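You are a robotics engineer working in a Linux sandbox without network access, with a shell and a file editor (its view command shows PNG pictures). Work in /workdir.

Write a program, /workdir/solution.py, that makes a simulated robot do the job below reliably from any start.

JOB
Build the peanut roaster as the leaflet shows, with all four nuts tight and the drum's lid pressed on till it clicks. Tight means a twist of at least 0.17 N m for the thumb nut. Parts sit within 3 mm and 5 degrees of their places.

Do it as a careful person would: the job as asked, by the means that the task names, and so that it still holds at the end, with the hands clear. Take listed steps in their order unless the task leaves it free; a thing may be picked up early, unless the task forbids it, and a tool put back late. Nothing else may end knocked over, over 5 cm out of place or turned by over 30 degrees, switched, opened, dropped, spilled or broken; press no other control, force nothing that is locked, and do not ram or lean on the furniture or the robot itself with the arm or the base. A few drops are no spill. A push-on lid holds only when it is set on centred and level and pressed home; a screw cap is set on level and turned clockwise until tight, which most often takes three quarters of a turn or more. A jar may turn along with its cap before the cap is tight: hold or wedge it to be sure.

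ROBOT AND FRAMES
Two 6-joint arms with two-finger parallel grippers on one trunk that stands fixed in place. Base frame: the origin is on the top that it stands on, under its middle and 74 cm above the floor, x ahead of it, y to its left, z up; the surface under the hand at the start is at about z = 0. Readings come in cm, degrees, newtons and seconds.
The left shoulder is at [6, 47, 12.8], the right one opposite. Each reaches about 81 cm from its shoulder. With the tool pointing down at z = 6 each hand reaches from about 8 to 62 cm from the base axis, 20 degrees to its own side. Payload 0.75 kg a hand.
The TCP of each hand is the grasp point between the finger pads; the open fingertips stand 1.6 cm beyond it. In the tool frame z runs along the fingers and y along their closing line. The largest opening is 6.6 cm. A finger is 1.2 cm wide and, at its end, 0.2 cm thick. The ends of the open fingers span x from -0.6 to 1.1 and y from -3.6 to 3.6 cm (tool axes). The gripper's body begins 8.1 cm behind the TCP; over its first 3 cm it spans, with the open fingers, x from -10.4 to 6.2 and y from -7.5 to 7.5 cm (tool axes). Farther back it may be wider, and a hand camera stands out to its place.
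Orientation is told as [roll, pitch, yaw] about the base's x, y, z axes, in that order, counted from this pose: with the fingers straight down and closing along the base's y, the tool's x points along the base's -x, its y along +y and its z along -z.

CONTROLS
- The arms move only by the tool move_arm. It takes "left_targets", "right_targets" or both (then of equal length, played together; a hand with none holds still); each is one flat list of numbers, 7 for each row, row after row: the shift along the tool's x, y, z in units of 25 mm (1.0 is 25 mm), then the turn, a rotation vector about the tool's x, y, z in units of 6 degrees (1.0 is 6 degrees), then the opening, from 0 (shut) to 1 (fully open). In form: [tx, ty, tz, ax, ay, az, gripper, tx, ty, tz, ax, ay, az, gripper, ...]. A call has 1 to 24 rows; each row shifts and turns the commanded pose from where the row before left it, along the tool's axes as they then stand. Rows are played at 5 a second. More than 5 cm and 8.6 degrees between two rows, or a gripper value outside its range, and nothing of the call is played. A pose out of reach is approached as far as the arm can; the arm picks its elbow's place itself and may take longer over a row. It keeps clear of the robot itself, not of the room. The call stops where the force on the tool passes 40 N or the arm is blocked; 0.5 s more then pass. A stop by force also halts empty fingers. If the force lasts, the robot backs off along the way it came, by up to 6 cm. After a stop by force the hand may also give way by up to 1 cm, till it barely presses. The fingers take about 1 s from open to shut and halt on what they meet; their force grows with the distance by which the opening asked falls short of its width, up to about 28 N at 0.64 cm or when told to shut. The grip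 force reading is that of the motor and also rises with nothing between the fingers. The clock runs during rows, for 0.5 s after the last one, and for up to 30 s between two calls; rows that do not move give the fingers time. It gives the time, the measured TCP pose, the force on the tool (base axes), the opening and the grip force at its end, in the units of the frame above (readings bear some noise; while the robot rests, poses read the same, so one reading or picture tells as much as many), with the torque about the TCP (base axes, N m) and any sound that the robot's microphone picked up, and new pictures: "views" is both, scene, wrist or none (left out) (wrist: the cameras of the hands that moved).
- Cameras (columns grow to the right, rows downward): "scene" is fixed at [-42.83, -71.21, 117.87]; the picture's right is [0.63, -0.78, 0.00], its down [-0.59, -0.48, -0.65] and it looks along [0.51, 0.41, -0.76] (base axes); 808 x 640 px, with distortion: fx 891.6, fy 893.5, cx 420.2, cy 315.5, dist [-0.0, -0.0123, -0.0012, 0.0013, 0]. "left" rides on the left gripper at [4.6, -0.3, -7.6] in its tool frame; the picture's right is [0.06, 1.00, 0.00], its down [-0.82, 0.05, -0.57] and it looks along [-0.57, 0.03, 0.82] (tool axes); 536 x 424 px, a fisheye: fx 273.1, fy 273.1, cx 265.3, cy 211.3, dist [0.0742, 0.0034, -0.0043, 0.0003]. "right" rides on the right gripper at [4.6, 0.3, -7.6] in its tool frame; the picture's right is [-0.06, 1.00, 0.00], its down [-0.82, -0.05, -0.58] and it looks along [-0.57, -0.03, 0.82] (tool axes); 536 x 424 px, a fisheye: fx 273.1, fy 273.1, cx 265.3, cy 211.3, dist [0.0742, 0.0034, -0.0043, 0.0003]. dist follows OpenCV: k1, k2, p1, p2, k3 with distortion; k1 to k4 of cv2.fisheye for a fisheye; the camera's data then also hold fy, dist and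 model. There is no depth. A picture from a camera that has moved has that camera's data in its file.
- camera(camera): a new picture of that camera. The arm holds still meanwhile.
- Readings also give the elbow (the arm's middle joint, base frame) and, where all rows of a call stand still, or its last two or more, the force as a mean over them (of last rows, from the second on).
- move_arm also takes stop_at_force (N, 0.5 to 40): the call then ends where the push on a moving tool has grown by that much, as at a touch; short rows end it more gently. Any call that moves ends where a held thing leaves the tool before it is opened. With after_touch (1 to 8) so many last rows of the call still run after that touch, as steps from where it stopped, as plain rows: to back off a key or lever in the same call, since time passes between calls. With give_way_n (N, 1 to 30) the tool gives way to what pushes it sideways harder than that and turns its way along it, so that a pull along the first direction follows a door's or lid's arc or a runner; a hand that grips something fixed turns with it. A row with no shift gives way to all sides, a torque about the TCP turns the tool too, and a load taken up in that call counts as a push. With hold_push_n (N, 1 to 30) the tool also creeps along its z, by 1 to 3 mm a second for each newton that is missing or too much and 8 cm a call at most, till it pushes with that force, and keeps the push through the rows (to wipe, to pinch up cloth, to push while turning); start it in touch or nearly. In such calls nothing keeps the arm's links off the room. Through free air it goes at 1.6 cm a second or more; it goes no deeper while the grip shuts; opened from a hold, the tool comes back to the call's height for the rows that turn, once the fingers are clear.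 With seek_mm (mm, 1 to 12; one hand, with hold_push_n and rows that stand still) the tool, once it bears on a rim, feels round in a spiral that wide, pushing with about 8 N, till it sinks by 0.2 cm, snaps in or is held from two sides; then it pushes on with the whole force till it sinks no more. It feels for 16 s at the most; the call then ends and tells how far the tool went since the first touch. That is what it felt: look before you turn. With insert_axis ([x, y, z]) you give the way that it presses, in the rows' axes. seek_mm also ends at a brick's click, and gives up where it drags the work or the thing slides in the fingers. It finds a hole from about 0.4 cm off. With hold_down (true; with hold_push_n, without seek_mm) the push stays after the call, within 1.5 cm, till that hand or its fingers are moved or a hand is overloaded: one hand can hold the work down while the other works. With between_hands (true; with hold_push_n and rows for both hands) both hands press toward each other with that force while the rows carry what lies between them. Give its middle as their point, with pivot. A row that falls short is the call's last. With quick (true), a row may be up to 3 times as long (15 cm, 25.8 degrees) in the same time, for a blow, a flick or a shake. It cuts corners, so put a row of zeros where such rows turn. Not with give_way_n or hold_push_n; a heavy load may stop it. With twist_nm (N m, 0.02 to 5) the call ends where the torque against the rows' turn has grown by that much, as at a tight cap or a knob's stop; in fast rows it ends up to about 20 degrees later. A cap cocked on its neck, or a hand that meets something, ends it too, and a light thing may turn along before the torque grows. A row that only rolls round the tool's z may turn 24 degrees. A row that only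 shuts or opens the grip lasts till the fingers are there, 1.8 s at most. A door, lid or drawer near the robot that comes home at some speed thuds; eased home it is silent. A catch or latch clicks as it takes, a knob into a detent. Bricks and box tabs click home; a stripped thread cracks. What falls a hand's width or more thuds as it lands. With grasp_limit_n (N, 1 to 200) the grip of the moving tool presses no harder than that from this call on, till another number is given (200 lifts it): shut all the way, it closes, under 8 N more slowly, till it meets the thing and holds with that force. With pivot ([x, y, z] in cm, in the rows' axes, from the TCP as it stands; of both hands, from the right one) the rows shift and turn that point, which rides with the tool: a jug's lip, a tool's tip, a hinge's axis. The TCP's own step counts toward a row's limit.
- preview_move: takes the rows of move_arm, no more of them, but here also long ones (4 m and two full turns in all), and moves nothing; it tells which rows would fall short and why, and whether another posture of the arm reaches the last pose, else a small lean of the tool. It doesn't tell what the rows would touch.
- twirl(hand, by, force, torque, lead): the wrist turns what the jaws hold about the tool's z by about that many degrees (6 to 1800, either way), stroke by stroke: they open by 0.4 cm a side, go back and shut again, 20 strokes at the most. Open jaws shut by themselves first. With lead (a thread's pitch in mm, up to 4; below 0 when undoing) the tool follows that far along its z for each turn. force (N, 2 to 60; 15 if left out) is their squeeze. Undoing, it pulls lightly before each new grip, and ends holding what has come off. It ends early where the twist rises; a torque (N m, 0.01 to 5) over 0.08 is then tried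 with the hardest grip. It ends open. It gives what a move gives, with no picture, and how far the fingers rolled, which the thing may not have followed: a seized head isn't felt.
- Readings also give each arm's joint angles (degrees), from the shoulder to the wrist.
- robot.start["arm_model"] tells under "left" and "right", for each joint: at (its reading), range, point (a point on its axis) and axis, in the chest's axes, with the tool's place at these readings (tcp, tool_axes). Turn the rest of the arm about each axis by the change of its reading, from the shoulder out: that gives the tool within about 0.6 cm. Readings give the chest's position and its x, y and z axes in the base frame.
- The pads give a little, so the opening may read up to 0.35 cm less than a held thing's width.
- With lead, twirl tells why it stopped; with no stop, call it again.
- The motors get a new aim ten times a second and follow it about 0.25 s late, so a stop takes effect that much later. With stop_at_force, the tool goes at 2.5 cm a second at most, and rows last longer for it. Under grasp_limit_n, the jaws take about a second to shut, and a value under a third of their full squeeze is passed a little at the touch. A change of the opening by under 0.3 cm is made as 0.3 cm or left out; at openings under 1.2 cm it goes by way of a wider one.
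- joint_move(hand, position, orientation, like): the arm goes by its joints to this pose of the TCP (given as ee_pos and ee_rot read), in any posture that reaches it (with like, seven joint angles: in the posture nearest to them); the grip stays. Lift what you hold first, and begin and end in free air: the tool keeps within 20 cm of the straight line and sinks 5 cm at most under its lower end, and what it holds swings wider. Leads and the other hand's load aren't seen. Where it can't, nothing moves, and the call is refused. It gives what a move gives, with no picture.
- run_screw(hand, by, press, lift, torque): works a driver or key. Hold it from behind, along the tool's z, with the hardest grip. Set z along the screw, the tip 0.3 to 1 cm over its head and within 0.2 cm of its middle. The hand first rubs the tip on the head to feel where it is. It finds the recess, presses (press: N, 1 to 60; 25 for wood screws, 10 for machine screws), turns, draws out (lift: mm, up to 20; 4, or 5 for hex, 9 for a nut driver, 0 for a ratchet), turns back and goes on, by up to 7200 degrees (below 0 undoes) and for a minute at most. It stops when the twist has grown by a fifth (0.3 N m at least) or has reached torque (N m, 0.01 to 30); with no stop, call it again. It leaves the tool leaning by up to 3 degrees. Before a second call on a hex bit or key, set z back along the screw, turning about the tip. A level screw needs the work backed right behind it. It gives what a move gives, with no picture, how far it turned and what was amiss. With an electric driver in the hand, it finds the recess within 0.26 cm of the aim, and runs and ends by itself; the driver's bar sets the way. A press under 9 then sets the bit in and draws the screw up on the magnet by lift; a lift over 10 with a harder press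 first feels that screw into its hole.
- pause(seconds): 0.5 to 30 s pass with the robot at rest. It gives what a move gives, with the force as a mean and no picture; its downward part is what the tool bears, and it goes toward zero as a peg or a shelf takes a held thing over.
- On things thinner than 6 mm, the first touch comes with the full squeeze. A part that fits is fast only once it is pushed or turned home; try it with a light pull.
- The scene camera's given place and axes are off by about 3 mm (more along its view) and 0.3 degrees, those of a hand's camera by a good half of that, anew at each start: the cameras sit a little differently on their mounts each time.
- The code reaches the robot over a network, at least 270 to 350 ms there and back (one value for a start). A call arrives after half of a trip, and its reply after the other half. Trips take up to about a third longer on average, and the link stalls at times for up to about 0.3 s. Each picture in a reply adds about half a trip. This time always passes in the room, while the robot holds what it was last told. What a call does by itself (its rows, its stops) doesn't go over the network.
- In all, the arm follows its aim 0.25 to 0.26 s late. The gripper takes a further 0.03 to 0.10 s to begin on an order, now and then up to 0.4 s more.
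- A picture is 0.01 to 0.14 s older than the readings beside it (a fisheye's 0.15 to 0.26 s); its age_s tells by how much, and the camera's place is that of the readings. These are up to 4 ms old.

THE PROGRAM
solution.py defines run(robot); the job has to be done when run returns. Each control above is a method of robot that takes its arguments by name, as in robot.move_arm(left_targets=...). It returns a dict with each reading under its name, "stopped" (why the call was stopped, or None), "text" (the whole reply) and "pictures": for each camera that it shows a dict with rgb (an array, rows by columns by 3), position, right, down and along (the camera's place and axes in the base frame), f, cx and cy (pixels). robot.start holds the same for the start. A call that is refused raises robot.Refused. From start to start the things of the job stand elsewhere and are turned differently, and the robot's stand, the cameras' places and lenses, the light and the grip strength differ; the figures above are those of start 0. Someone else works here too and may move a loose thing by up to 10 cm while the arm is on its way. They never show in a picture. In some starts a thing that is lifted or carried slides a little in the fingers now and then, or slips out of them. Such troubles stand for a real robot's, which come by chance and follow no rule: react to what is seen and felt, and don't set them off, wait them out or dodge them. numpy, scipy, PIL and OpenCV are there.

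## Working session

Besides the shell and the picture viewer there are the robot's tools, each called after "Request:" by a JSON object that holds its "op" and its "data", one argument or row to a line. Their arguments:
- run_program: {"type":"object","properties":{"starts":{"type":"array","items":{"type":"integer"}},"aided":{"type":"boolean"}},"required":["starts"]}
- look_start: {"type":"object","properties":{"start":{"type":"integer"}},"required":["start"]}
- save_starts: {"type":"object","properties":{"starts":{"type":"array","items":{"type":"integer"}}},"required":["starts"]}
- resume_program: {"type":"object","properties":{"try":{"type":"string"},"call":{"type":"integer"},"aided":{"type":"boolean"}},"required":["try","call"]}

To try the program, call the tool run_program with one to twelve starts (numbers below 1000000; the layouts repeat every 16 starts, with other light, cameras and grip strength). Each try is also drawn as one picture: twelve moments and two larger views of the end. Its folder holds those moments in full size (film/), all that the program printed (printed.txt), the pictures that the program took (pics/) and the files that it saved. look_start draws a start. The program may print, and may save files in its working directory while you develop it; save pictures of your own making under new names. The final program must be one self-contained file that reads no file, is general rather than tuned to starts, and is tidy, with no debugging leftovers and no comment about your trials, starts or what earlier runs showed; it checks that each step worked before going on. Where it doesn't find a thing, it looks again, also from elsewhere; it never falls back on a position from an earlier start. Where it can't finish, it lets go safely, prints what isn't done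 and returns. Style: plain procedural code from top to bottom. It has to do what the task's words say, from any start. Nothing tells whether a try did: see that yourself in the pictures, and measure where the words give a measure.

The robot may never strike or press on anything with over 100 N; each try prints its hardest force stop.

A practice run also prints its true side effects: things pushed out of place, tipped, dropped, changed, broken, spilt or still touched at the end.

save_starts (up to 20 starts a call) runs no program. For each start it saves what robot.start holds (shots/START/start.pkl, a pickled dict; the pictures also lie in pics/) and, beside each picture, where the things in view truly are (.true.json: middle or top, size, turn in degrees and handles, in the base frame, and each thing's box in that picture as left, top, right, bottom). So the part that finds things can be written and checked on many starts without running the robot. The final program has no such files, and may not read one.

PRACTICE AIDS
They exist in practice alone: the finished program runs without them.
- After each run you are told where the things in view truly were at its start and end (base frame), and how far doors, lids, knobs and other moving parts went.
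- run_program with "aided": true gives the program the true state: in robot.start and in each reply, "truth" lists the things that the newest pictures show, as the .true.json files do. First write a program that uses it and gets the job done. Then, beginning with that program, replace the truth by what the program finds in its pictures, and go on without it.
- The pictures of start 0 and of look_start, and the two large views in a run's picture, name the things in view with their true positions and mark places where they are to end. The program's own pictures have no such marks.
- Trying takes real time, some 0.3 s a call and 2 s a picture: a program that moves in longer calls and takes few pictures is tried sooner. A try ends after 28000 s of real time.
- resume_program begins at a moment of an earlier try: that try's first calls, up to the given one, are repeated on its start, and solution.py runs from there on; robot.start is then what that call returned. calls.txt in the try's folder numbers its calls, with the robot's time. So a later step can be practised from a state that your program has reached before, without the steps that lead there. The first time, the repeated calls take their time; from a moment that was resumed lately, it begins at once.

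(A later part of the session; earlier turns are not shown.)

```bash
cd /workdir && ls && ls src dev cache && diff solution.py cache/final_v2.py && echo same && wc -l src/*.py
```

```text
__pycache__
cache
dev
pics
runs
shots
solution.py
src
start0
viz
cache:
1e37630f8d.pkl
216d963d22.pkl
2491a9143e.pkl
3fd4594d17.pkl
48b97f9ec8.pkl
48d4087144.pkl
57be6593de.pkl
5968558094.pkl
6307301136.pkl
69e227ca41.pkl
6e40aa5e4d.pkl
77422f94d6.pkl
83705c248a.pkl
87dcb655b7.pkl
8d766be4d6.pkl
915b70dfff.pkl
9162828df9.pkl
a1416eb2e5.pkl
b704d73635.pkl
c35f168974.pkl
c71941ed01.pkl
c7a8f93e81.pkl
d4447f5816.pkl
d5d36131d3.pkl
e30820bd79.pkl
e64fb85c26.pkl
e8d63d6c41.pkl
f4bc408b1b.pkl
ff495b30d7.pkl
final_v1.py
final_v2.py
src_ctx10
src_ctx11
src_ctx12
src_ctx9
src_v1
src_v2
st_0025c843be74.pkl
st_0036483fcea4.pkl
st_01849534d547.pkl
st_01d08fddd3c8.pkl
st_02c91c4a362e.pkl
st_0331eb16fcb3.pkl
st_03d218c3d3ed.pkl
st_041c19366213.pkl
st_04420b582e8b.pkl
st_046d5694ca26.pkl
st_04bcb39f96a7.pkl
st_04e59e914422.pkl
st_04f26bd5b840.pkl
st_054c0a6e70a4.pkl
st_0593d55c47fb.pkl
st_0679d31818a8.pkl
st_068e66b7e42b.pkl
st_069bbcc9d7fa.pkl
st_06a0f8cd3397.pkl
st_06f941ed0b7b.pkl
st_07057809f8f0.pkl
st_072ec78585a6.pkl
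st_074f0027fae4.pkl
st_0762e9e82238.pkl
st_07ac90b83bb1.pkl
st_07f022c70552.pkl
st_07fa2b07ab5a.pkl
st_0809dccc999e.pkl
st_08154da7425f.pkl
st_083acbd039ef.pkl
st_084f2b7ac03b.pkl
st_09b2bc8db72f.pkl
st_09bf92e938fc.pkl
st_09e272be033f.pkl
st_09ebb1893aa8.pkl
st_0ab6a82c9934.pkl
st_0abae00d73fb.pkl
st_0ac6124af3c4.pkl
st_0aff44cc2b54.pkl
st_0b2110c5f5c5.pkl
st_0b345aa9ab49.pkl
st_0b7a01222bd7.pkl
st_0b879ce61132.pkl
st_0b8ea60243ef.pkl
st_0ba7440cda69.pkl
st_0c8dd56f00d8.pkl
st_0d563235a8ec.pkl
st_0d7e3cf6acfc.pkl
st_0db72cb4290c.pkl
st_0de1149ca640.pkl
st_0e6e68788537.pkl
st_0e746796c9af.pkl
st_0fc2b0726996.pkl
st_0fd260fa799d.pkl
st_0fd9b7774fe8.pkl
st_107d9a7935d6.pkl
st_10eafb1c6759.pkl
st_10ff68230b78.pkl
st_1199cda24907.pkl
st_11a83645f666.pkl
st_11ccb4352a8c.pkl
st_1243eb15b0ee.pkl
st_1271aa813c1b.pkl
st_128a1aebc607.pkl
st_13784e67b798.pkl
st_13921c1244a8.pkl
st_143e2d2d8f71.pkl
st_14564330a419.pkl
st_1476020a61f9.pkl
st_1495972b30a9.pkl
st_1499bbe36470.pkl
st_1529c1a5990b.pkl
st_15743815da42.pkl
st_165af51c764f.pkl
st_1716cf9ad05d.pkl
st_17bd4214723b.pkl
st_18795a357d64.pkl
st_18d57517ce9c.pkl
st_19853f8cabe0.pkl
st_198b48650f49.pkl
st_1a53a52c2d88.pkl
st_1acf8355e7c1.pkl
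st_1ad66fa5490d.pkl
st_1d017cb07375.pkl
st_1d321e49c279.pkl
st_1e5f1e87c4b6.pkl
st_1ec77b60d128.pkl
st_1f34c6c0f298.pkl
st_1f68abc22555.pkl
st_1f87932bc98a.pkl
st_203631ef335b.pkl
st_20842ceb3c57.pkl
st_21e8720c940c.pkl
st_22060e74cce3.pkl
st_22a69029f72e.pkl
st_2314e9b773f2.pkl
st_238511a4f337.pkl
st_23e2901bbf0b.pkl
st_245836f77ce3.pkl
st_246af2fb54ab.pkl
st_25266f6b39f2.pkl
st_256c78d5f9d4.pkl
st_25775d63d2f7.pkl
st_25de10ade064.pkl
st_260578ee5f74.pkl
st_263798758f9c.pkl
st_266f470e3de3.pkl
st_26876fe2ff85.pkl
st_26c9371b89f2.pkl
st_2727923d9aea.pkl
st_27526e5934ab.pkl
st_27b166ebefdf.pkl
st_27f65ef48730.pkl
st_2806d0216000.pkl
st_283a3d628bf9.pkl
st_28b5452ad744.pkl
st_28f5d83521be.pkl
st_292652a1db15.pkl
st_29283eef50d7.pkl
st_299aaa8e1da4.pkl
st_29e6fac65102.pkl
st_2a2446fae4a6.pkl
st_2a2b800ca78d.pkl
st_2a79bb905057.pkl
st_2ae89b1e0e51.pkl
st_2b000ddd5208.pkl
st_2b0e79be1094.pkl
st_2bc0348436ab.pkl
st_2c107ea7f4b3.pkl
st_2c64c63a349d.pkl
st_2c64e43bbbe9.pkl
st_2da198583e2a.pkl
st_2daa97c8053f.pkl
st_2e82e758315c.pkl
st_2e989d4b2314.pkl
st_2f50706cdb8f.pkl
st_301a2a5b68f2.pkl
st_301eec5c0082.pkl
st_30b40ceaafea.pkl
st_31543511e57a.pkl
st_31610fe1ca00.pkl
st_318aaa6c26c9.pkl
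st_32a4b8e496c6.pkl
st_33204eb926d6.pkl
st_336fff9e63ae.pkl
st_33847d38f5f4.pkl
st_34d462f6fc6e.pkl
st_353ca74f131c.pkl
st_3550f955ff14.pkl
st_35a59db4cff0.pkl
st_35cf533ba2d9.pkl
st_35e2fef4e2af.pkl
st_36736662e8c8.pkl
st_368384897e8b.pkl
st_37d0d6a86185.pkl
st_381752038f6f.pkl
st_3973fdab3b9c.pkl
st_3984209ecea3.pkl
st_3a6f442b1e57.pkl
st_3abb7c266076.pkl
st_3b65c1d82b0d.pkl
st_3b955a03ac81.pkl
st_3c411c034a48.pkl
st_3c56c3c9fda1.pkl
st_3cab7b460d1b.pkl
st_3cb53a83778b.pkl
st_3ce90e548661.pkl
st_3d24b32e1870.pkl
st_3d8f53a032f2.pkl
st_3daac8e561a2.pkl
st_3e1045788688.pkl
st_3e31c1286a52.pkl
st_3e674b8cad47.pkl
st_3e85a9ab5fe5.pkl
st_3f0b38ce555f.pkl
st_3f5672569093.pkl
st_3f806dc96fa0.pkl
st_3f9367f622f0.pkl
st_40564017d67e.pkl
st_40606f89b14b.pkl
st_40668a8fb299.pkl
st_4072aee09edd.pkl
st_40eb97ab50b7.pkl
st_4110a88b7225.pkl
st_4142436327c4.pkl
st_41a977867237.pkl
st_41c39c5536b4.pkl
st_41f2d3d13749.pkl
st_4221fbe742cb.pkl
st_4243624cbd41.pkl
st_42494f3e087b.pkl
st_42568b59b839.pkl
st_429d0d905052.pkl
st_42a44f2ad44d.pkl
st_432c2272d555.pkl
st_435e476e8d03.pkl
st_4362232294c4.pkl
st_43853c92c8f5.pkl
st_43cc7442b650.pkl
st_4497b366689d.pkl
st_44b72d59a4fe.pkl
st_44de22f35aaa.pkl
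st_44f89dcd61e3.pkl
st_456fb203ef81.pkl
st_46892ea12b71.pkl
st_46a4839e38c9.pkl
st_46a8510d58d1.pkl
st_46b428948cb1.pkl
st_471ece62cf3a.pkl
st_479461bb3683.pkl
st_47dab425aa82.pkl
st_485ec77fa3cf.pkl
st_48e3aba0452a.pkl
st_490be6a4e0e2.pkl
st_4968644debb1.pkl
st_49d582964004.pkl
st_49f1db19ac57.pkl
st_4a005326db79.pkl
st_4a18bad347ec.pkl
st_4a317c92334e.pkl
st_4ab2c69543e7.pkl
st_4b98bccf6875.pkl
st_4ba0b741a5ec.pkl
st_4bd749b71127.pkl
st_4c62938bbad6.pkl
st_4ca101dd7b0b.pkl
st_4d09ad3643f5.pkl
st_4d488762dce1.pkl
st_4dd39768a0fc.pkl
st_4dd912a16c6d.pkl
st_4e2ce0494ed9.pkl
st_4e73f23f6662.pkl
st_4ede00704584.pkl
st_4f26f9c1e0d1.pkl
st_4fa1dff63493.pkl
st_4fab27a23346.pkl
st_502548643db6.pkl
st_5101994a4e53.pkl
st_519527055f74.pkl
st_5196294ec8f9.pkl
st_52dd5dd13c0b.pkl
st_53259429c15e.pkl
st_535868d55127.pkl
st_542cd7d49a52.pkl
st_54a59bd36afd.pkl
st_54b7a5120797.pkl
st_54ea7931db23.pkl
st_5581457bbcf5.pkl
st_5649afdcf87f.pkl
st_56a474edac32.pkl
st_56a9208a22bd.pkl
st_56c5bb3263e0.pkl
st_56d8447c113f.pkl
st_56fd4b48cf21.pkl
st_5703ff128b64.pkl
st_58078a320e24.pkl
st_58ad8c3f6c13.pkl
st_58c14e2bf1bb.pkl
st_58fa0d9d4097.pkl
st_59606ea952e3.pkl
st_59c66b5302c3.pkl
st_5a432a6c5596.pkl
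st_5b3d26781676.pkl
st_5b9268c3cb00.pkl
st_5c5254bf5a09.pkl
st_5c6dea78b0cd.pkl
st_5d1ff4570e9f.pkl
st_5e07b1f47fd2.pkl
st_5e0a645b6597.pkl
st_5e7d4af0b49d.pkl
st_5ea8808e66e3.pkl
st_5f3feee4f76d.pkl
st_5fc7c7b3eec2.pkl
st_6068ec562a11.pkl
st_60cc865ab56b.pkl
st_60ec050ed6b9.pkl
st_612fa34807e4.pkl
st_6167820c049e.pkl
st_6173aff559d2.pkl
st_6191f224d56f.pkl
st_6218a48906de.pkl
st_62228e74b153.pkl
st_62655784aca7.pkl
st_6291244ce27e.pkl
st_62d9cd165196.pkl
st_63d65f64e55c.pkl
st_644cb57f65f0.pkl
st_653444bce899.pkl
st_659d3efbf797.pkl
st_65c3b8fc06e4.pkl
st_661c437eacc5.pkl
st_662adb1af8f9.pkl
st_666055b72fa7.pkl
st_66e0aad62d85.pkl
st_676d43cbe9f5.pkl
st_6804a09bb38d.pkl
st_68252d60d4f8.pkl
st_68936ef07491.pkl
st_6920985cadba.pkl
st_698611991405.pkl
st_698977982b4d.pkl
st_698e4bb7c720.pkl
st_6999f92e2587.pkl
st_69a4bf41783c.pkl
st_69aa880425b7.pkl
st_69f342e286d8.pkl
st_69f8d241d60c.pkl
st_69fb731cda15.pkl
st_6a636b551b27.pkl
st_6a66778ecc9d.pkl
st_6a7b520a4bb0.pkl
st_6ac09b8ca537.pkl
st_6b1f397ff846.pkl
st_6b2f5882f362.pkl
st_6b559c147437.pkl
st_6b81720e13e8.pkl
st_6b8956411bb5.pkl
st_6c73d2b8cd9b.pkl
st_6ccd89f5db56.pkl
st_6d24877c9746.pkl
st_6d7ec1660dd6.pkl
st_6d93f6df0225.pkl
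st_6e42a5055280.pkl
st_6eca10da11e9.pkl
st_6ecf161e175e.pkl
st_6fb3bd47365d.pkl
st_6fd5c2ea8369.pkl
st_6fea8fd830cd.pkl
st_6feeb6373819.pkl
st_7010f1b3360e.pkl
st_701c17ce57ae.pkl
st_7057700ea50f.pkl
st_7086eef00794.pkl
st_709e33608ec8.pkl
st_710a7082f51e.pkl
st_713d1641f42b.pkl
st_719be7669fce.pkl
st_71e8d336901a.pkl
st_72022b0fdd68.pkl
st_7210dc815125.pkl
st_72487e8a015b.pkl
st_7258b6d67b39.pkl
st_727cfddcf270.pkl
st_7280ff793f13.pkl
st_72c238aab180.pkl
st_73788829fa02.pkl
st_73bfb3545aea.pkl
st_73c2627b9a91.pkl
st_73ca4df120c0.pkl
st_741db363589a.pkl
st_741db8880978.pkl
st_75006e9d777d.pkl
st_751e6bf25373.pkl
st_752967c7b262.pkl
st_757d3cc3c41b.pkl
st_75b6bed8e300.pkl
st_763d35a1c45e.pkl
st_764259949ef9.pkl
st_7720833021ea.pkl
st_7772e5528ae0.pkl
st_781c424fdcdf.pkl
st_783bf6aecf90.pkl
st_789e11a63fa4.pkl
st_78c3b10033ba.pkl
st_79b0ae7e1d88.pkl
st_7a3aa5b57216.pkl
st_7a4277b72da8.pkl
st_7bd9b4a882c3.pkl
st_7be075387a8c.pkl
st_7be64bdbd39d.pkl
st_7bed8c2f8b91.pkl
st_7bf443ff9c9d.pkl
st_7c2b8528f334.pkl
st_7d196459f015.pkl
st_7d2268286a20.pkl
st_7d7279249e12.pkl
st_7d922a72b3a8.pkl
st_7dc69eccd84f.pkl
st_7e5b960a1dc0.pkl
st_7e9b1e8fdc88.pkl
st_7ebf49c36d9c.pkl
st_7fad5696e486.pkl
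st_8018fa0551cb.pkl
st_802fab7c395f.pkl
st_805da854677a.pkl
st_809804218259.pkl
st_80ce6bb7ebdd.pkl
st_80d417fd75b8.pkl
st_816504a97bf8.pkl
st_82170290c37d.pkl
st_82216ba62bff.pkl
st_829de1122443.pkl
st_82a24935638b.pkl
st_82b00f7497b0.pkl
st_83705dcb48b0.pkl
st_838752f3b859.pkl
st_83b79271e25d.pkl
st_83ebf5a60070.pkl
st_84de138c86d8.pkl
st_84fbac02172c.pkl
st_8528bc6fd9a9.pkl
st_854e0aea2b04.pkl
st_856f8aa44853.pkl
st_857585703068.pkl
st_859f59a1d9d7.pkl
st_86557d79d98f.pkl
st_865778b40750.pkl
st_868e8ba933fa.pkl
st_8719c801fece.pkl
st_88316e6b298a.pkl
st_8887ccf9cd01.pkl
st_892c22476c2e.pkl
st_89455770738e.pkl
st_89667df36993.pkl
st_898eed08a116.pkl
st_8a233e287ea9.pkl
st_8b0ea094b5a4.pkl
st_8b6cea7737bd.pkl
st_8b81b9e19846.pkl
st_8bed0d66b73f.pkl
st_8c484ea7aac7.pkl
st_8c4e273727bb.pkl
st_8c70178d27da.pkl
st_8c8e8161175d.pkl
st_8d7eec127639.pkl
st_8dca811a1780.pkl
st_8e469082fed7.pkl
st_8ebe7c7d1279.pkl
st_8f68d4d0b22a.pkl
st_8f9adc8f4b64.pkl
st_903f8ce39e39.pkl
st_9083111238cf.pkl
st_90860969ae85.pkl
st_910f28f8e622.pkl
st_91d930c97f14.pkl
st_91f32fb3de00.pkl
st_925a3709a582.pkl
st_931511368a80.pkl
st_93923027d669.pkl
st_93d015a2fc56.pkl
st_941f5817e34e.pkl
st_9448cd73b498.pkl
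st_94a8683678cb.pkl
st_94ffd8cdc0e3.pkl
st_95301beabe75.pkl
st_9626e8915ad5.pkl
st_9651841bcecc.pkl
st_96c9d9102cfe.pkl
st_972e628ff414.pkl
st_973601ba3010.pkl
st_988dd7875648.pkl
st_98c2ab4c0fec.pkl
st_995e0d8dd9c8.pkl
st_997d78f93e8c.pkl
st_99921b0f1c9a.pkl
st_99d343eea02b.pkl
st_99d6ff3079a2.pkl
st_9aa108693ff4.pkl
st_9aa5f75dfd68.pkl
st_9aed9da1a7f3.pkl
st_9b3f1289b7f7.pkl
st_9b4207270dc3.pkl
st_9cc09181bdf0.pkl
st_9d4b41e65c43.pkl
st_9d5de7f0d74f.pkl
st_9daa2f7b8ce0.pkl
st_9dabbac5bf97.pkl
st_9df88277edb2.pkl
st_9eefb9bb36c3.pkl
st_9f66b8a6e7fd.pkl
st_9fdd6ffa0cf0.pkl
st_a05a193af864.pkl
st_a0df0a61404b.pkl
st_a1e4890ff706.pkl
st_a261c6f50752.pkl
st_a2990e0cef41.pkl
st_a2c35f213e23.pkl
st_a3b180b0e5b9.pkl
st_a494c33d9e68.pkl
st_a5264bf1323e.pkl
st_a53b6a1adae8.pkl
st_a540ac31acc7.pkl
st_a5a42dfa6c92.pkl
st_a690e04cf009.pkl
st_a7b69e17fded.pkl
st_a8bde6a5301c.pkl
st_a8c1e691454e.pkl
st_a8db0da71b61.pkl
st_a91b6cc12843.pkl
st_a989afe12fcd.pkl
st_a9be8247dd70.pkl
st_a9f0c9b5eef6.pkl
st_aa1e194cf77a.pkl
st_aa58844d786d.pkl
st_aa6af3d6e99e.pkl
st_aa946f406dd1.pkl
st_ab08d9d914d8.pkl
st_ab7a3b3c2ac1.pkl
st_ab8864975357.pkl
st_ab88a1abe719.pkl
st_aca0476021e1.pkl
st_acc8e426cccf.pkl
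st_adf9559257c1.pkl
st_adf9f5617253.pkl
st_ae0ed1c98485.pkl
st_ae1c9b86fc87.pkl
st_ae2a0c84524d.pkl
st_ae7b2ce6ebdf.pkl
st_ae9f40bf2222.pkl
st_af064fbee107.pkl
st_af4caa006ab8.pkl
st_b0a820039859.pkl
st_b0c5bedbb926.pkl
st_b1588b806e29.pkl
st_b1e80c3807b2.pkl
st_b1ec37fb6d01.pkl
st_b20d4c1c5428.pkl
st_b21433749136.pkl
st_b2ad82c41eb1.pkl
st_b308e292ddbe.pkl
st_b31b6c7ba519.pkl
st_b3453bb15a4b.pkl
st_b36bd4942ab7.pkl
st_b47bb3dca7f8.pkl
st_b56de5af70dd.pkl
st_b5f077fd1873.pkl
st_b65edfa5bc59.pkl
st_b6bd1d0965a3.pkl
st_b711788545ce.pkl
st_b72bb9461afb.pkl
st_b771031044ba.pkl
st_b7789a456d28.pkl
st_b7da95f0c1bb.pkl
st_b8117871306c.pkl
st_b84ea47af45e.pkl
st_b86b29835704.pkl
st_b89b2e9f7cdd.pkl
st_b8ac5986aea0.pkl
st_b8cc6d04b3f6.pkl
st_b9373e03efdc.pkl
st_b9eb7682b164.pkl
st_bb170b5f5a21.pkl
st_bb38d66b615a.pkl
st_bb3e1e51a9e3.pkl
st_bbda7e5f2aec.pkl
st_bbead17dd48b.pkl
st_bbf3ee7b692a.pkl
st_bbfd7d8a7e62.pkl
st_bce96f50a76c.pkl
st_bd60a1f5f91e.pkl
st_bd82151956c0.pkl
st_bda36f9418b2.pkl
st_bdad76fa4e7b.pkl
st_be2712953721.pkl
st_be2aa25474d7.pkl
st_be9a073a60b1.pkl
st_bea9d0c6f9f6.pkl
st_becb92ecc18b.pkl
st_bf015a812b31.pkl
st_bf3745b58bbb.pkl
st_bf3ca77cd8e7.pkl
st_bf7cd2337c5e.pkl
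st_c03d9492d02e.pkl
st_c0b5822a60bc.pkl
st_c0e7d1de0cd8.pkl
st_c0e8af657338.pkl
st_c101d958e6e0.pkl
st_c132cd1dde23.pkl
st_c140f888ff32.pkl
st_c19f3cce3d49.pkl
st_c1bcd29489af.pkl
st_c1eafb9d9c51.pkl
st_c24e2058aea7.pkl
st_c291c8115a95.pkl
st_c2af1a28da29.pkl
st_c30f4a68ecc5.pkl
st_c31aede47b66.pkl
st_c31b3ba9db47.pkl
st_c3aed7075741.pkl
st_c3d34fa67318.pkl
st_c3d66d558435.pkl
st_c40619ff0d3b.pkl
st_c5da3ddbb2c4.pkl
st_c60dc2addc87.pkl
st_c68beb2bd2f4.pkl
st_c6f94022dedf.pkl
st_c7320f303afe.pkl
st_c73b82116693.pkl
st_c7ab1801967d.pkl
st_c7d0a7a54b5e.pkl
st_c8f4b011ebb5.pkl
st_c8feeda78924.pkl
st_c98e3d63d188.pkl
st_cb01eb0485a3.pkl
st_cb13f68cd87d.pkl
st_cb57b4b0e3ec.pkl
st_cb8c3966ac8d.pkl
st_cbf9d4416821.pkl
st_cc2a76cc5c90.pkl
st_cc764b7341f0.pkl
st_cc93bcc5e6cc.pkl
st_ccb2a3697fd5.pkl
st_ccc9b4f1cdb9.pkl
st_cd2b9abc34d6.pkl
st_cd71c7781f1d.pkl
st_cea6752a0d42.pkl
st_cec72740eb25.pkl
st_cfd098c96e1a.pkl
st_d000a7ede71f.pkl
st_d0aed683d91c.pkl
st_d16e717c16a3.pkl
st_d18bdadb6e37.pkl
st_d2354b086cae.pkl
st_d273931990b1.pkl
st_d2ac0accd3a2.pkl
st_d2e57879bf60.pkl
st_d2f228f6dc60.pkl
st_d323a1fe9b37.pkl
st_d377e3d3f0cc.pkl
st_d38e783af259.pkl
st_d3991f95f934.pkl
st_d41eea8a85b9.pkl
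st_d48d61ebc4c5.pkl
st_d4906b0801af.pkl
st_d4939adb8ca7.pkl
st_d734e291af91.pkl
st_d772eb9c7aaf.pkl
st_d77beade6fb8.pkl
st_d7b83a1909c7.pkl
st_d800a8fbadb3.pkl
st_d86a68789071.pkl
st_d920bb64ab1c.pkl
st_d965182ccb53.pkl
st_d97baa23d7ab.pkl
st_d9894e255046.pkl
st_d9d31889bce2.pkl
st_da0dfc572eb2.pkl
st_da10fbc8a7c9.pkl
st_da454364b263.pkl
st_dae2de16c6c2.pkl
st_dcba77b68d13.pkl
st_dd57b05677d6.pkl
st_dd9d8fd673d8.pkl
st_ddda5d5e132c.pkl
st_ddebfe91249c.pkl
st_de73956f9912.pkl
st_de78f06d90b4.pkl
st_de9106c0dbb6.pkl
st_ded40710ddd9.pkl
st_defe0093ad4c.pkl
st_df252acec755.pkl
st_dfb04c6373f2.pkl
st_e081d4ecabaf.pkl
st_e14c24dbe03d.pkl
st_e1720e194781.pkl
st_e1941918605a.pkl
st_e1d51c0af6a5.pkl
st_e1d5edc91a86.pkl
st_e20a2c066d4b.pkl
st_e26604aebfb9.pkl
st_e2f17b690c4d.pkl
st_e402c5490afd.pkl
st_e4c322538922.pkl
st_e4c6950cded0.pkl
st_e54d90164909.pkl
st_e5e3d2731400.pkl
st_e6858df4d02a.pkl
st_e6e356c5cfc1.pkl
st_e700b027096b.pkl
st_e71d5fa409a2.pkl
st_e72b2ba037e2.pkl
st_e77579ccdc07.pkl
st_e781dcd9d2f9.pkl
st_e7de94937ae4.pkl
st_e7e7c638fb14.pkl
st_e7ebca9829b4.pkl
st_e8292b8ffa4e.pkl
st_e83658f4ee72.pkl
st_e8533642a044.pkl
st_e868a55ba600.pkl
st_e87defa23b21.pkl
st_e8b0c758833e.pkl
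st_e8e97900e14d.pkl
st_e8f328227be0.pkl
st_e9203a23383a.pkl
st_e9451bd26cd1.pkl
st_e9db38eeb958.pkl
st_ea79de8b1e83.pkl
st_eae174954726.pkl
st_eb78767314f1.pkl
st_ec855a0444bf.pkl
st_ecaa1086b517.pkl
st_ecaf6c910858.pkl
st_ecd393758430.pkl
st_ecdcb562beae.pkl
st_eceabf3b3c9f.pkl
st_ed188726a714.pkl
st_ed6e0b351563.pkl
st_ee423a1251ee.pkl
st_eee21296161a.pkl
st_eee933b288fc.pkl
st_ef0beb94fcf5.pkl
st_ef3493fd9c39.pkl
st_ef56b5ae1ac1.pkl
st_ef86fa2dd6de.pkl
st_efc1f6e599c0.pkl
st_f0e8947a1eec.pkl
st_f2fc41cce683.pkl
st_f360525de6dd.pkl
st_f383d596f0fa.pkl
st_f38580592fdf.pkl
st_f429d331b3b6.pkl
st_f4a0a121d1ca.pkl
st_f4a9b93fa100.pkl
st_f4bf4c6c920b.pkl
st_f5046c01ff30.pkl
st_f554ff7e6e14.pkl
st_f560c0574748.pkl
st_f58cb11df513.pkl
st_f5929ea8982f.pkl
st_f5b104bc76c8.pkl
st_f6026f39be8c.pkl
st_f606118754ec.pkl
st_f6260eb417f0.pkl
st_f635fa28bfcd.pkl
st_f689cab7e980.pkl
st_f6b8a2d4b675.pkl
st_f6bfebf53580.pkl
st_f73b50b06584.pkl
st_f792e0e88c72.pkl
st_f7ac5c21e53c.pkl
st_f7ccc81b327a.pkl
st_f7d3a9f7b217.pkl
st_f7f49ae5f1c5.pkl
st_f9474f0c4592.pkl
st_f99c24adeac0.pkl
st_f9c71e041356.pkl
st_f9f1bce3bbc9.pkl
st_fa3e43237b88.pkl
st_fa6ca655b51f.pkl
st_fad82d396ea5.pkl
st_fafda0164648.pkl
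st_fb466630ad9f.pkl
st_fb47bf7bdc90.pkl
st_fc0f8d3b2b3b.pkl
st_fc1868ed45ac.pkl
st_fc64b61b020a.pkl
st_fd032bce225c.pkl
st_fd0e335ef7f3.pkl
st_fd499df57e60.pkl
st_fd6fc13fdb96.pkl
st_fd945d2de0b1.pkl
st_fe58430e04fd.pkl
st_fefdec64497f.pkl
st_ff6ca6a085b0.pkl

dev:
att.py
barcheck.py
build.sh
cache.py
calls.py
design.py
det.py
e1.py
e2.py
e3.py
e4.py
e5.py
elb.py
endall.py
endoff.py
explib.py
final.py
hook.py
hook_survey.py
ins.py
k1.py
k2.py
k3.py
k4.py
k5.py
k6.py
lead.py
load.py
logwrap.py
m_base.py
m_common.py
m_finger.py
m_parts.py
meas.py
mk.sh
mock.py
n.sh
off.py
pickcheck.py
picrun.py
plan.py
plancheck.py
replay.py
res.py
state.py
sub.py
t.sh
tr.sh
tt.py
util.py
x1.py
x2.py
x3.py
x4.py
x5.py
x6.py
x7.py
x8.py
x9.py
xlib.py

src:
a_geom.py
b_models.py
c_kin.py
d_see.py
e_move.py
f_survey.py
g_find.py
h_plan.py
i_act.py
j_fit.py
k_build.py
z_run.py
same
   246 src/a_geom.py
   111 src/b_models.py
    96 src/c_kin.py
   175 src/d_see.py
   188 src/e_move.py
    96 src/f_survey.py
   278 src/g_find.py
   506 src/h_plan.py
   605 src/i_act.py
   211 src/j_fit.py
   497 src/k_build.py
    14 src/z_run.py
  3023 total
```

```bash
cd /workdir && cat src/d_see.py
```

```text
# ---------------------------------------------------------------- fitting shapes to pictures
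# A view holds a picture, its lens, the camera's pose and the shapes of the robot in front of it.

BORDER = 100
WHITE = np.float32(60000)


def make_view(picture):
    tone = np.sqrt(picture["rgb"].astype(np.float32) / 255 + 0.02)
    return {"lens": picture, "tone": (WHITE * cv2.GaussianBlur(tone, (0, 0), 0.6)).astype(np.uint16)}


def pixels_of(view, points):
    return project(view["lens"], apply(inv(view["camera"]), points))


def in_picture(view, pixels, border=4):
    height, width = view["tone"].shape[:2]
    return np.all((pixels > border) & (pixels < [width - 1 - border, height - 1 - border]), axis=-1)


def unhidden(view, points, blockers, margin=0.04):
    """Which points neither the robot nor the blockers, pairs of shape and pose, hide."""
    free = np.ones(len(points), bool)
    for (shape, frame), grow in [(item, 0.08) for item in view["robot"]] + [(item, margin) for item in blockers]:
        local, eye = apply(inv(frame), points), apply(inv(frame), view["camera"][:3, 3])
        rays = local - eye
        nearest = eye + rays * np.clip(rays @ (shape["middle"] - eye) / np.sum(rays * rays, axis=1), 0, 1)[:, None]
        near = np.nonzero(free & (norm(nearest - shape["middle"], axis=1) < shape["radius"] + grow))[0]
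        if len(near):
            free[near] = ~hidden_by(shape, local[near], eye, grow)
    return free


def visible_edges(view, shape, frame, blockers=(), most=3000):
    """The numbers of the shape's edge samples that show in the view, thinned to about so many at most."""
    eye = apply(inv(frame), view["camera"][:3, 3])
    sight = eye - shape["points"]
    one, two = np.sum(shape["one"] * sight, axis=1) > 0, np.sum(shape["two"] * sight, axis=1) > 0
    seen = np.nonzero(np.where(shape["smooth"], one != two, one | two))[0]
    seen = seen[in_picture(view, pixels_of(view, apply(frame, shape["points"][seen])))]
    seen = seen[::max(1, len(seen) // most)]
    seen = seen[unhidden(view, apply(frame, shape["points"][seen]), blockers)]
    return seen[~hidden_by(shape, shape["points"][seen], eye, -0.012)]


def edge_lines(view, shape, frame, seen):
    """Pixels, normals and lengths in the picture of edge samples."""
    pixels = pixels_of(view, apply(frame, shape["points"][seen]))
    course = (pixels_of(view, apply(frame, shape["points"][seen] + 0.01 * shape["along"][seen])) - pixels) / 0.01
    return pixels, unit(course)[:, ::-1] * [-1, 1], norm(course, axis=1) * shape["length"][seen]


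def match_edges(view, pixels, normals, spread):
    """How far along each normal the likeliest edge of the picture lies, and how sure that is."""
    steps = np.arange(-np.ceil(2.5 * spread) - 1, np.ceil(2.5 * spread) + 1.1, 0.5)
    profile = 0
    for aside in (-1, 0, 1):
        where = (pixels + aside * normals[:, ::-1] * [-1, 1])[:, None] + steps[None, :, None] * normals[:, None]
        profile = profile + cv2.remap(view["tone"], where.astype(np.float32), None, cv2.INTER_CUBIC, borderMode=cv2.BORDER_REPLICATE) / 3
    slope = norm(profile[:, 2:] - profile[:, :-2], axis=2) / WHITE
    before, here, after = slope[:, :-2], slope[:, 1:-1], slope[:, 2:]
    peak = (here > before) & (here >= after) & (here > 0.01)
    offsets = steps[2:-2] + 0.25 * peak * (before - after) / np.minimum(before - 2 * here + after, -1e-9)
    merit = peak * here ** 1.5 / (here ** 1.5 + 0.05 ** 1.5) * np.exp(-0.5 * (offsets / spread) ** 2)
    best = np.arange(len(pixels)), merit.argmax(axis=1)
    return offsets[best], merit[best]


def fit_shape(views, shape, frame, doubt, blockers=(), spreads=(4, 3, 2, 1.5, 1, 1), prior=None, axes=np.eye(3)):
    """Move the shape till its edges lie on those of the views.

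    doubt says how far it may be from the prior pose, in cm and degrees along and about the axes.
    Gives the pose, how well its edges were found, the length of edge in view and the information on the pose.
    """
    prior = frame if prior is None else prior
    axes = np.kron(np.eye(2), axes.T @ prior[:3, :3])
    firmness = axes.T @ np.diag(1 / np.array(doubt, float) ** 2) @ axes
    nudges = [step_pose(row) for row in np.diag([0.001] * 3 + [0.01] * 3)]
    for turn, spread in enumerate(spreads):
        slopes, misses, merits, lengths = [np.zeros((0, 6))], [[]], [[]], [[]]
        if turn % 2 == 0:
            shown = [visible_edges(view, shape, frame, blockers) for view in views]
        for view, seen in zip(views, shown):
            if len(seen):
                pixels, normals, length = edge_lines(view, shape, frame, seen)
                offsets, merit = match_edges(view, pixels, normals, spread)
                moved = pixels_of(view, np.array([apply(frame @ nudge, shape["points"][seen]) for nudge in nudges]))
                slopes.append(np.sum((moved - pixels) * normals, axis=2).T / ([0.001] * 3 + [0.01] * 3))
                misses.append(offsets), merits.append(merit), lengths.append(np.minimum(length, 6))
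        slopes, misses, merits, lengths = (np.concatenate(rows) for rows in (slopes, misses, merits, lengths))
        step, off = np.zeros(6), pose_step(inv(prior) @ frame)
        for _ in range(5):
            weights = merits * lengths / (1 + (2 * (misses - slopes @ step) / spread) ** 2) / (4 * spread)
            information = (slopes.T * weights) @ slopes
            step = np.linalg.solve(information + firmness, (slopes.T * weights) @ misses - firmness @ off)
        frame = frame @ step_pose(step)
    return {"pose": frame, "score": merits @ lengths / (lengths.sum() + 20), "length": lengths.sum(), "information": information}


def silhouette(view, shape, frame):
    """The shape's outline filled in, as a mask of the view."""
    mask = np.zeros(view["tone"].shape[:2], np.uint8)
    pixels = np.round(pixels_of(view, apply(frame, shape["corners"])) * 8).clip(-3e4, 3e4).astype(np.int32)
    for solid in np.split(pixels, shape["splits"]):
        cv2.fillConvexPoly(mask, cv2.convexHull(solid), 1, shift=3)
    return mask


def grown(mask, pixels):
    return cv2.dilate(mask, np.ones((2 * pixels + 1, 2 * pixels + 1), np.uint8))


def edge_maps(view):
    """For eight directions, how much of an edge across that direction each pixel shows, with a blank border."""
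    if "maps" not in view:
        tone = cv2.GaussianBlur(view["tone"] / WHITE, (0, 0), 0.8)
        dx, dy = cv2.Sobel(tone, -1, 1, 0) / 4, cv2.Sobel(tone, -1, 0, 1) / 4
        slopes = [norm(np.float32(np.cos(angle)) * dx + np.float32(np.sin(angle)) * dy, axis=2) for angle in np.arange(8) * np.pi / 8]
        view["maps"] = np.zeros((8, *np.add(dx.shape[:2], 2 * BORDER)), np.uint8)
        for way in range(8):
            edge = np.maximum(slopes[way] - 1.5 * slopes[way - 4], 0)
            view["maps"][way, BORDER:-BORDER, BORDER:-BORDER] = cv2.GaussianBlur(255 * edge / (edge + 0.04), (0, 0), 1.2)
    return view["maps"]


def slide_merits(view, shape, frame, reach, colour=None, blockers=()):
    """How well the shape fits when slid across the picture by up to reach pixels, and how much of it shows.

    colour is a map of the picture, from -1 where it has not the shape's colour to 1 where it has.
    """
    seen = visible_edges(view, shape, frame, blockers, most=200)
    if len(seen) < 5:
        return np.zeros((2 * reach + 1, 2 * reach + 1), np.float32), 1e-6
    pixels, normals, lengths = edge_lines(view, shape, frame, seen)
    ways = np.round(np.arctan2(normals[:, 1], normals[:, 0]) / np.pi * 8).astype(int) % 8
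    x, y = np.round(pixels).astype(int).T + BORDER - reach
    windows = np.lib.stride_tricks.sliding_window_view(edge_maps(view), (2 * reach + 1, 2 * reach + 1), axis=(1, 2))
    merits = np.einsum("i,ijk", (lengths / lengths.sum() / 255).astype(np.float32), windows[ways, y, x])
    if colour is not None:
        inside = silhouette(view, shape, frame)
        left, top, width, height = np.add(cv2.boundingRect(inside), [BORDER - 4, BORDER - 4, 8, 8])
        inside = np.pad(inside, BORDER)[top:top + height, left:left + width]
        ring = grown(inside, 4) - grown(inside, 1)
        stencil = (inside / max(inside.sum(), 1) - 0.5 * ring / max(ring.sum(), 1)).astype(np.float32)
        centre = left + width / 2 - 0.5 - BORDER, top + height / 2 - 0.5 - BORDER
        around = cv2.getRectSubPix(colour, (width + 2 * reach, height + 2 * reach), centre)
        merits += 0.1 * cv2.matchTemplate(around, stencil, cv2.TM_CCORR)
    return merits, lengths.mean() * len(seen)


def slide_shape(view, shape, frame, reach, colour=None):
    """Slide the shape across one picture to where it fits best; gives the merit and the pose."""
    merits, _ = slide_merits(view, shape, frame, reach, colour)
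    down, right = np.unravel_index(merits.argmax(), merits.shape)
    start, end = rays_of(view["lens"], pixels_of(view, apply(frame, shape["middle"])) + [[0, 0], [right - reach, down - reach]])
    swing = view["camera"] @ spin(*np.degrees(np.cross(start, end))) @ inv(view["camera"])
    return merits.max(), swing @ frame


def slide_jointly(views, maps, shape, frame, reach, rises, blockers=()):
    """Shift the shape by up to reach cm along the table, and by one of the rises, to where it fits all views best."""
    steps = np.arange(-reach, reach + 0.01, max(0.12, reach / 40))
    shifts = np.stack(np.meshgrid(steps, steps, rises, indexing="ij"), axis=-1).reshape(len(steps), -1, 3)
    total, weights = 0, 0
    for view, colour in zip(views, maps):
        centre, *nudged = pixels_of(view, apply(frame, shape["middle"]) + np.vstack([np.zeros(3), np.eye(3) * 0.1]))
        slides = shifts @ ((nudged - centre) * 10)
        span = int(min(np.abs(slides).max() + 1, BORDER))
        merits, length = slide_merits(view, shape, frame, span, colour, blockers)
        total = total + length ** 0.5 * cv2.remap(merits, (slides + span).astype(np.float32), None, cv2.INTER_LINEAR)
        weights += length ** 0.5
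    return total.max() / weights, shift(*shifts[np.unravel_index(total.argmax(), total.shape)]) @ frame
```

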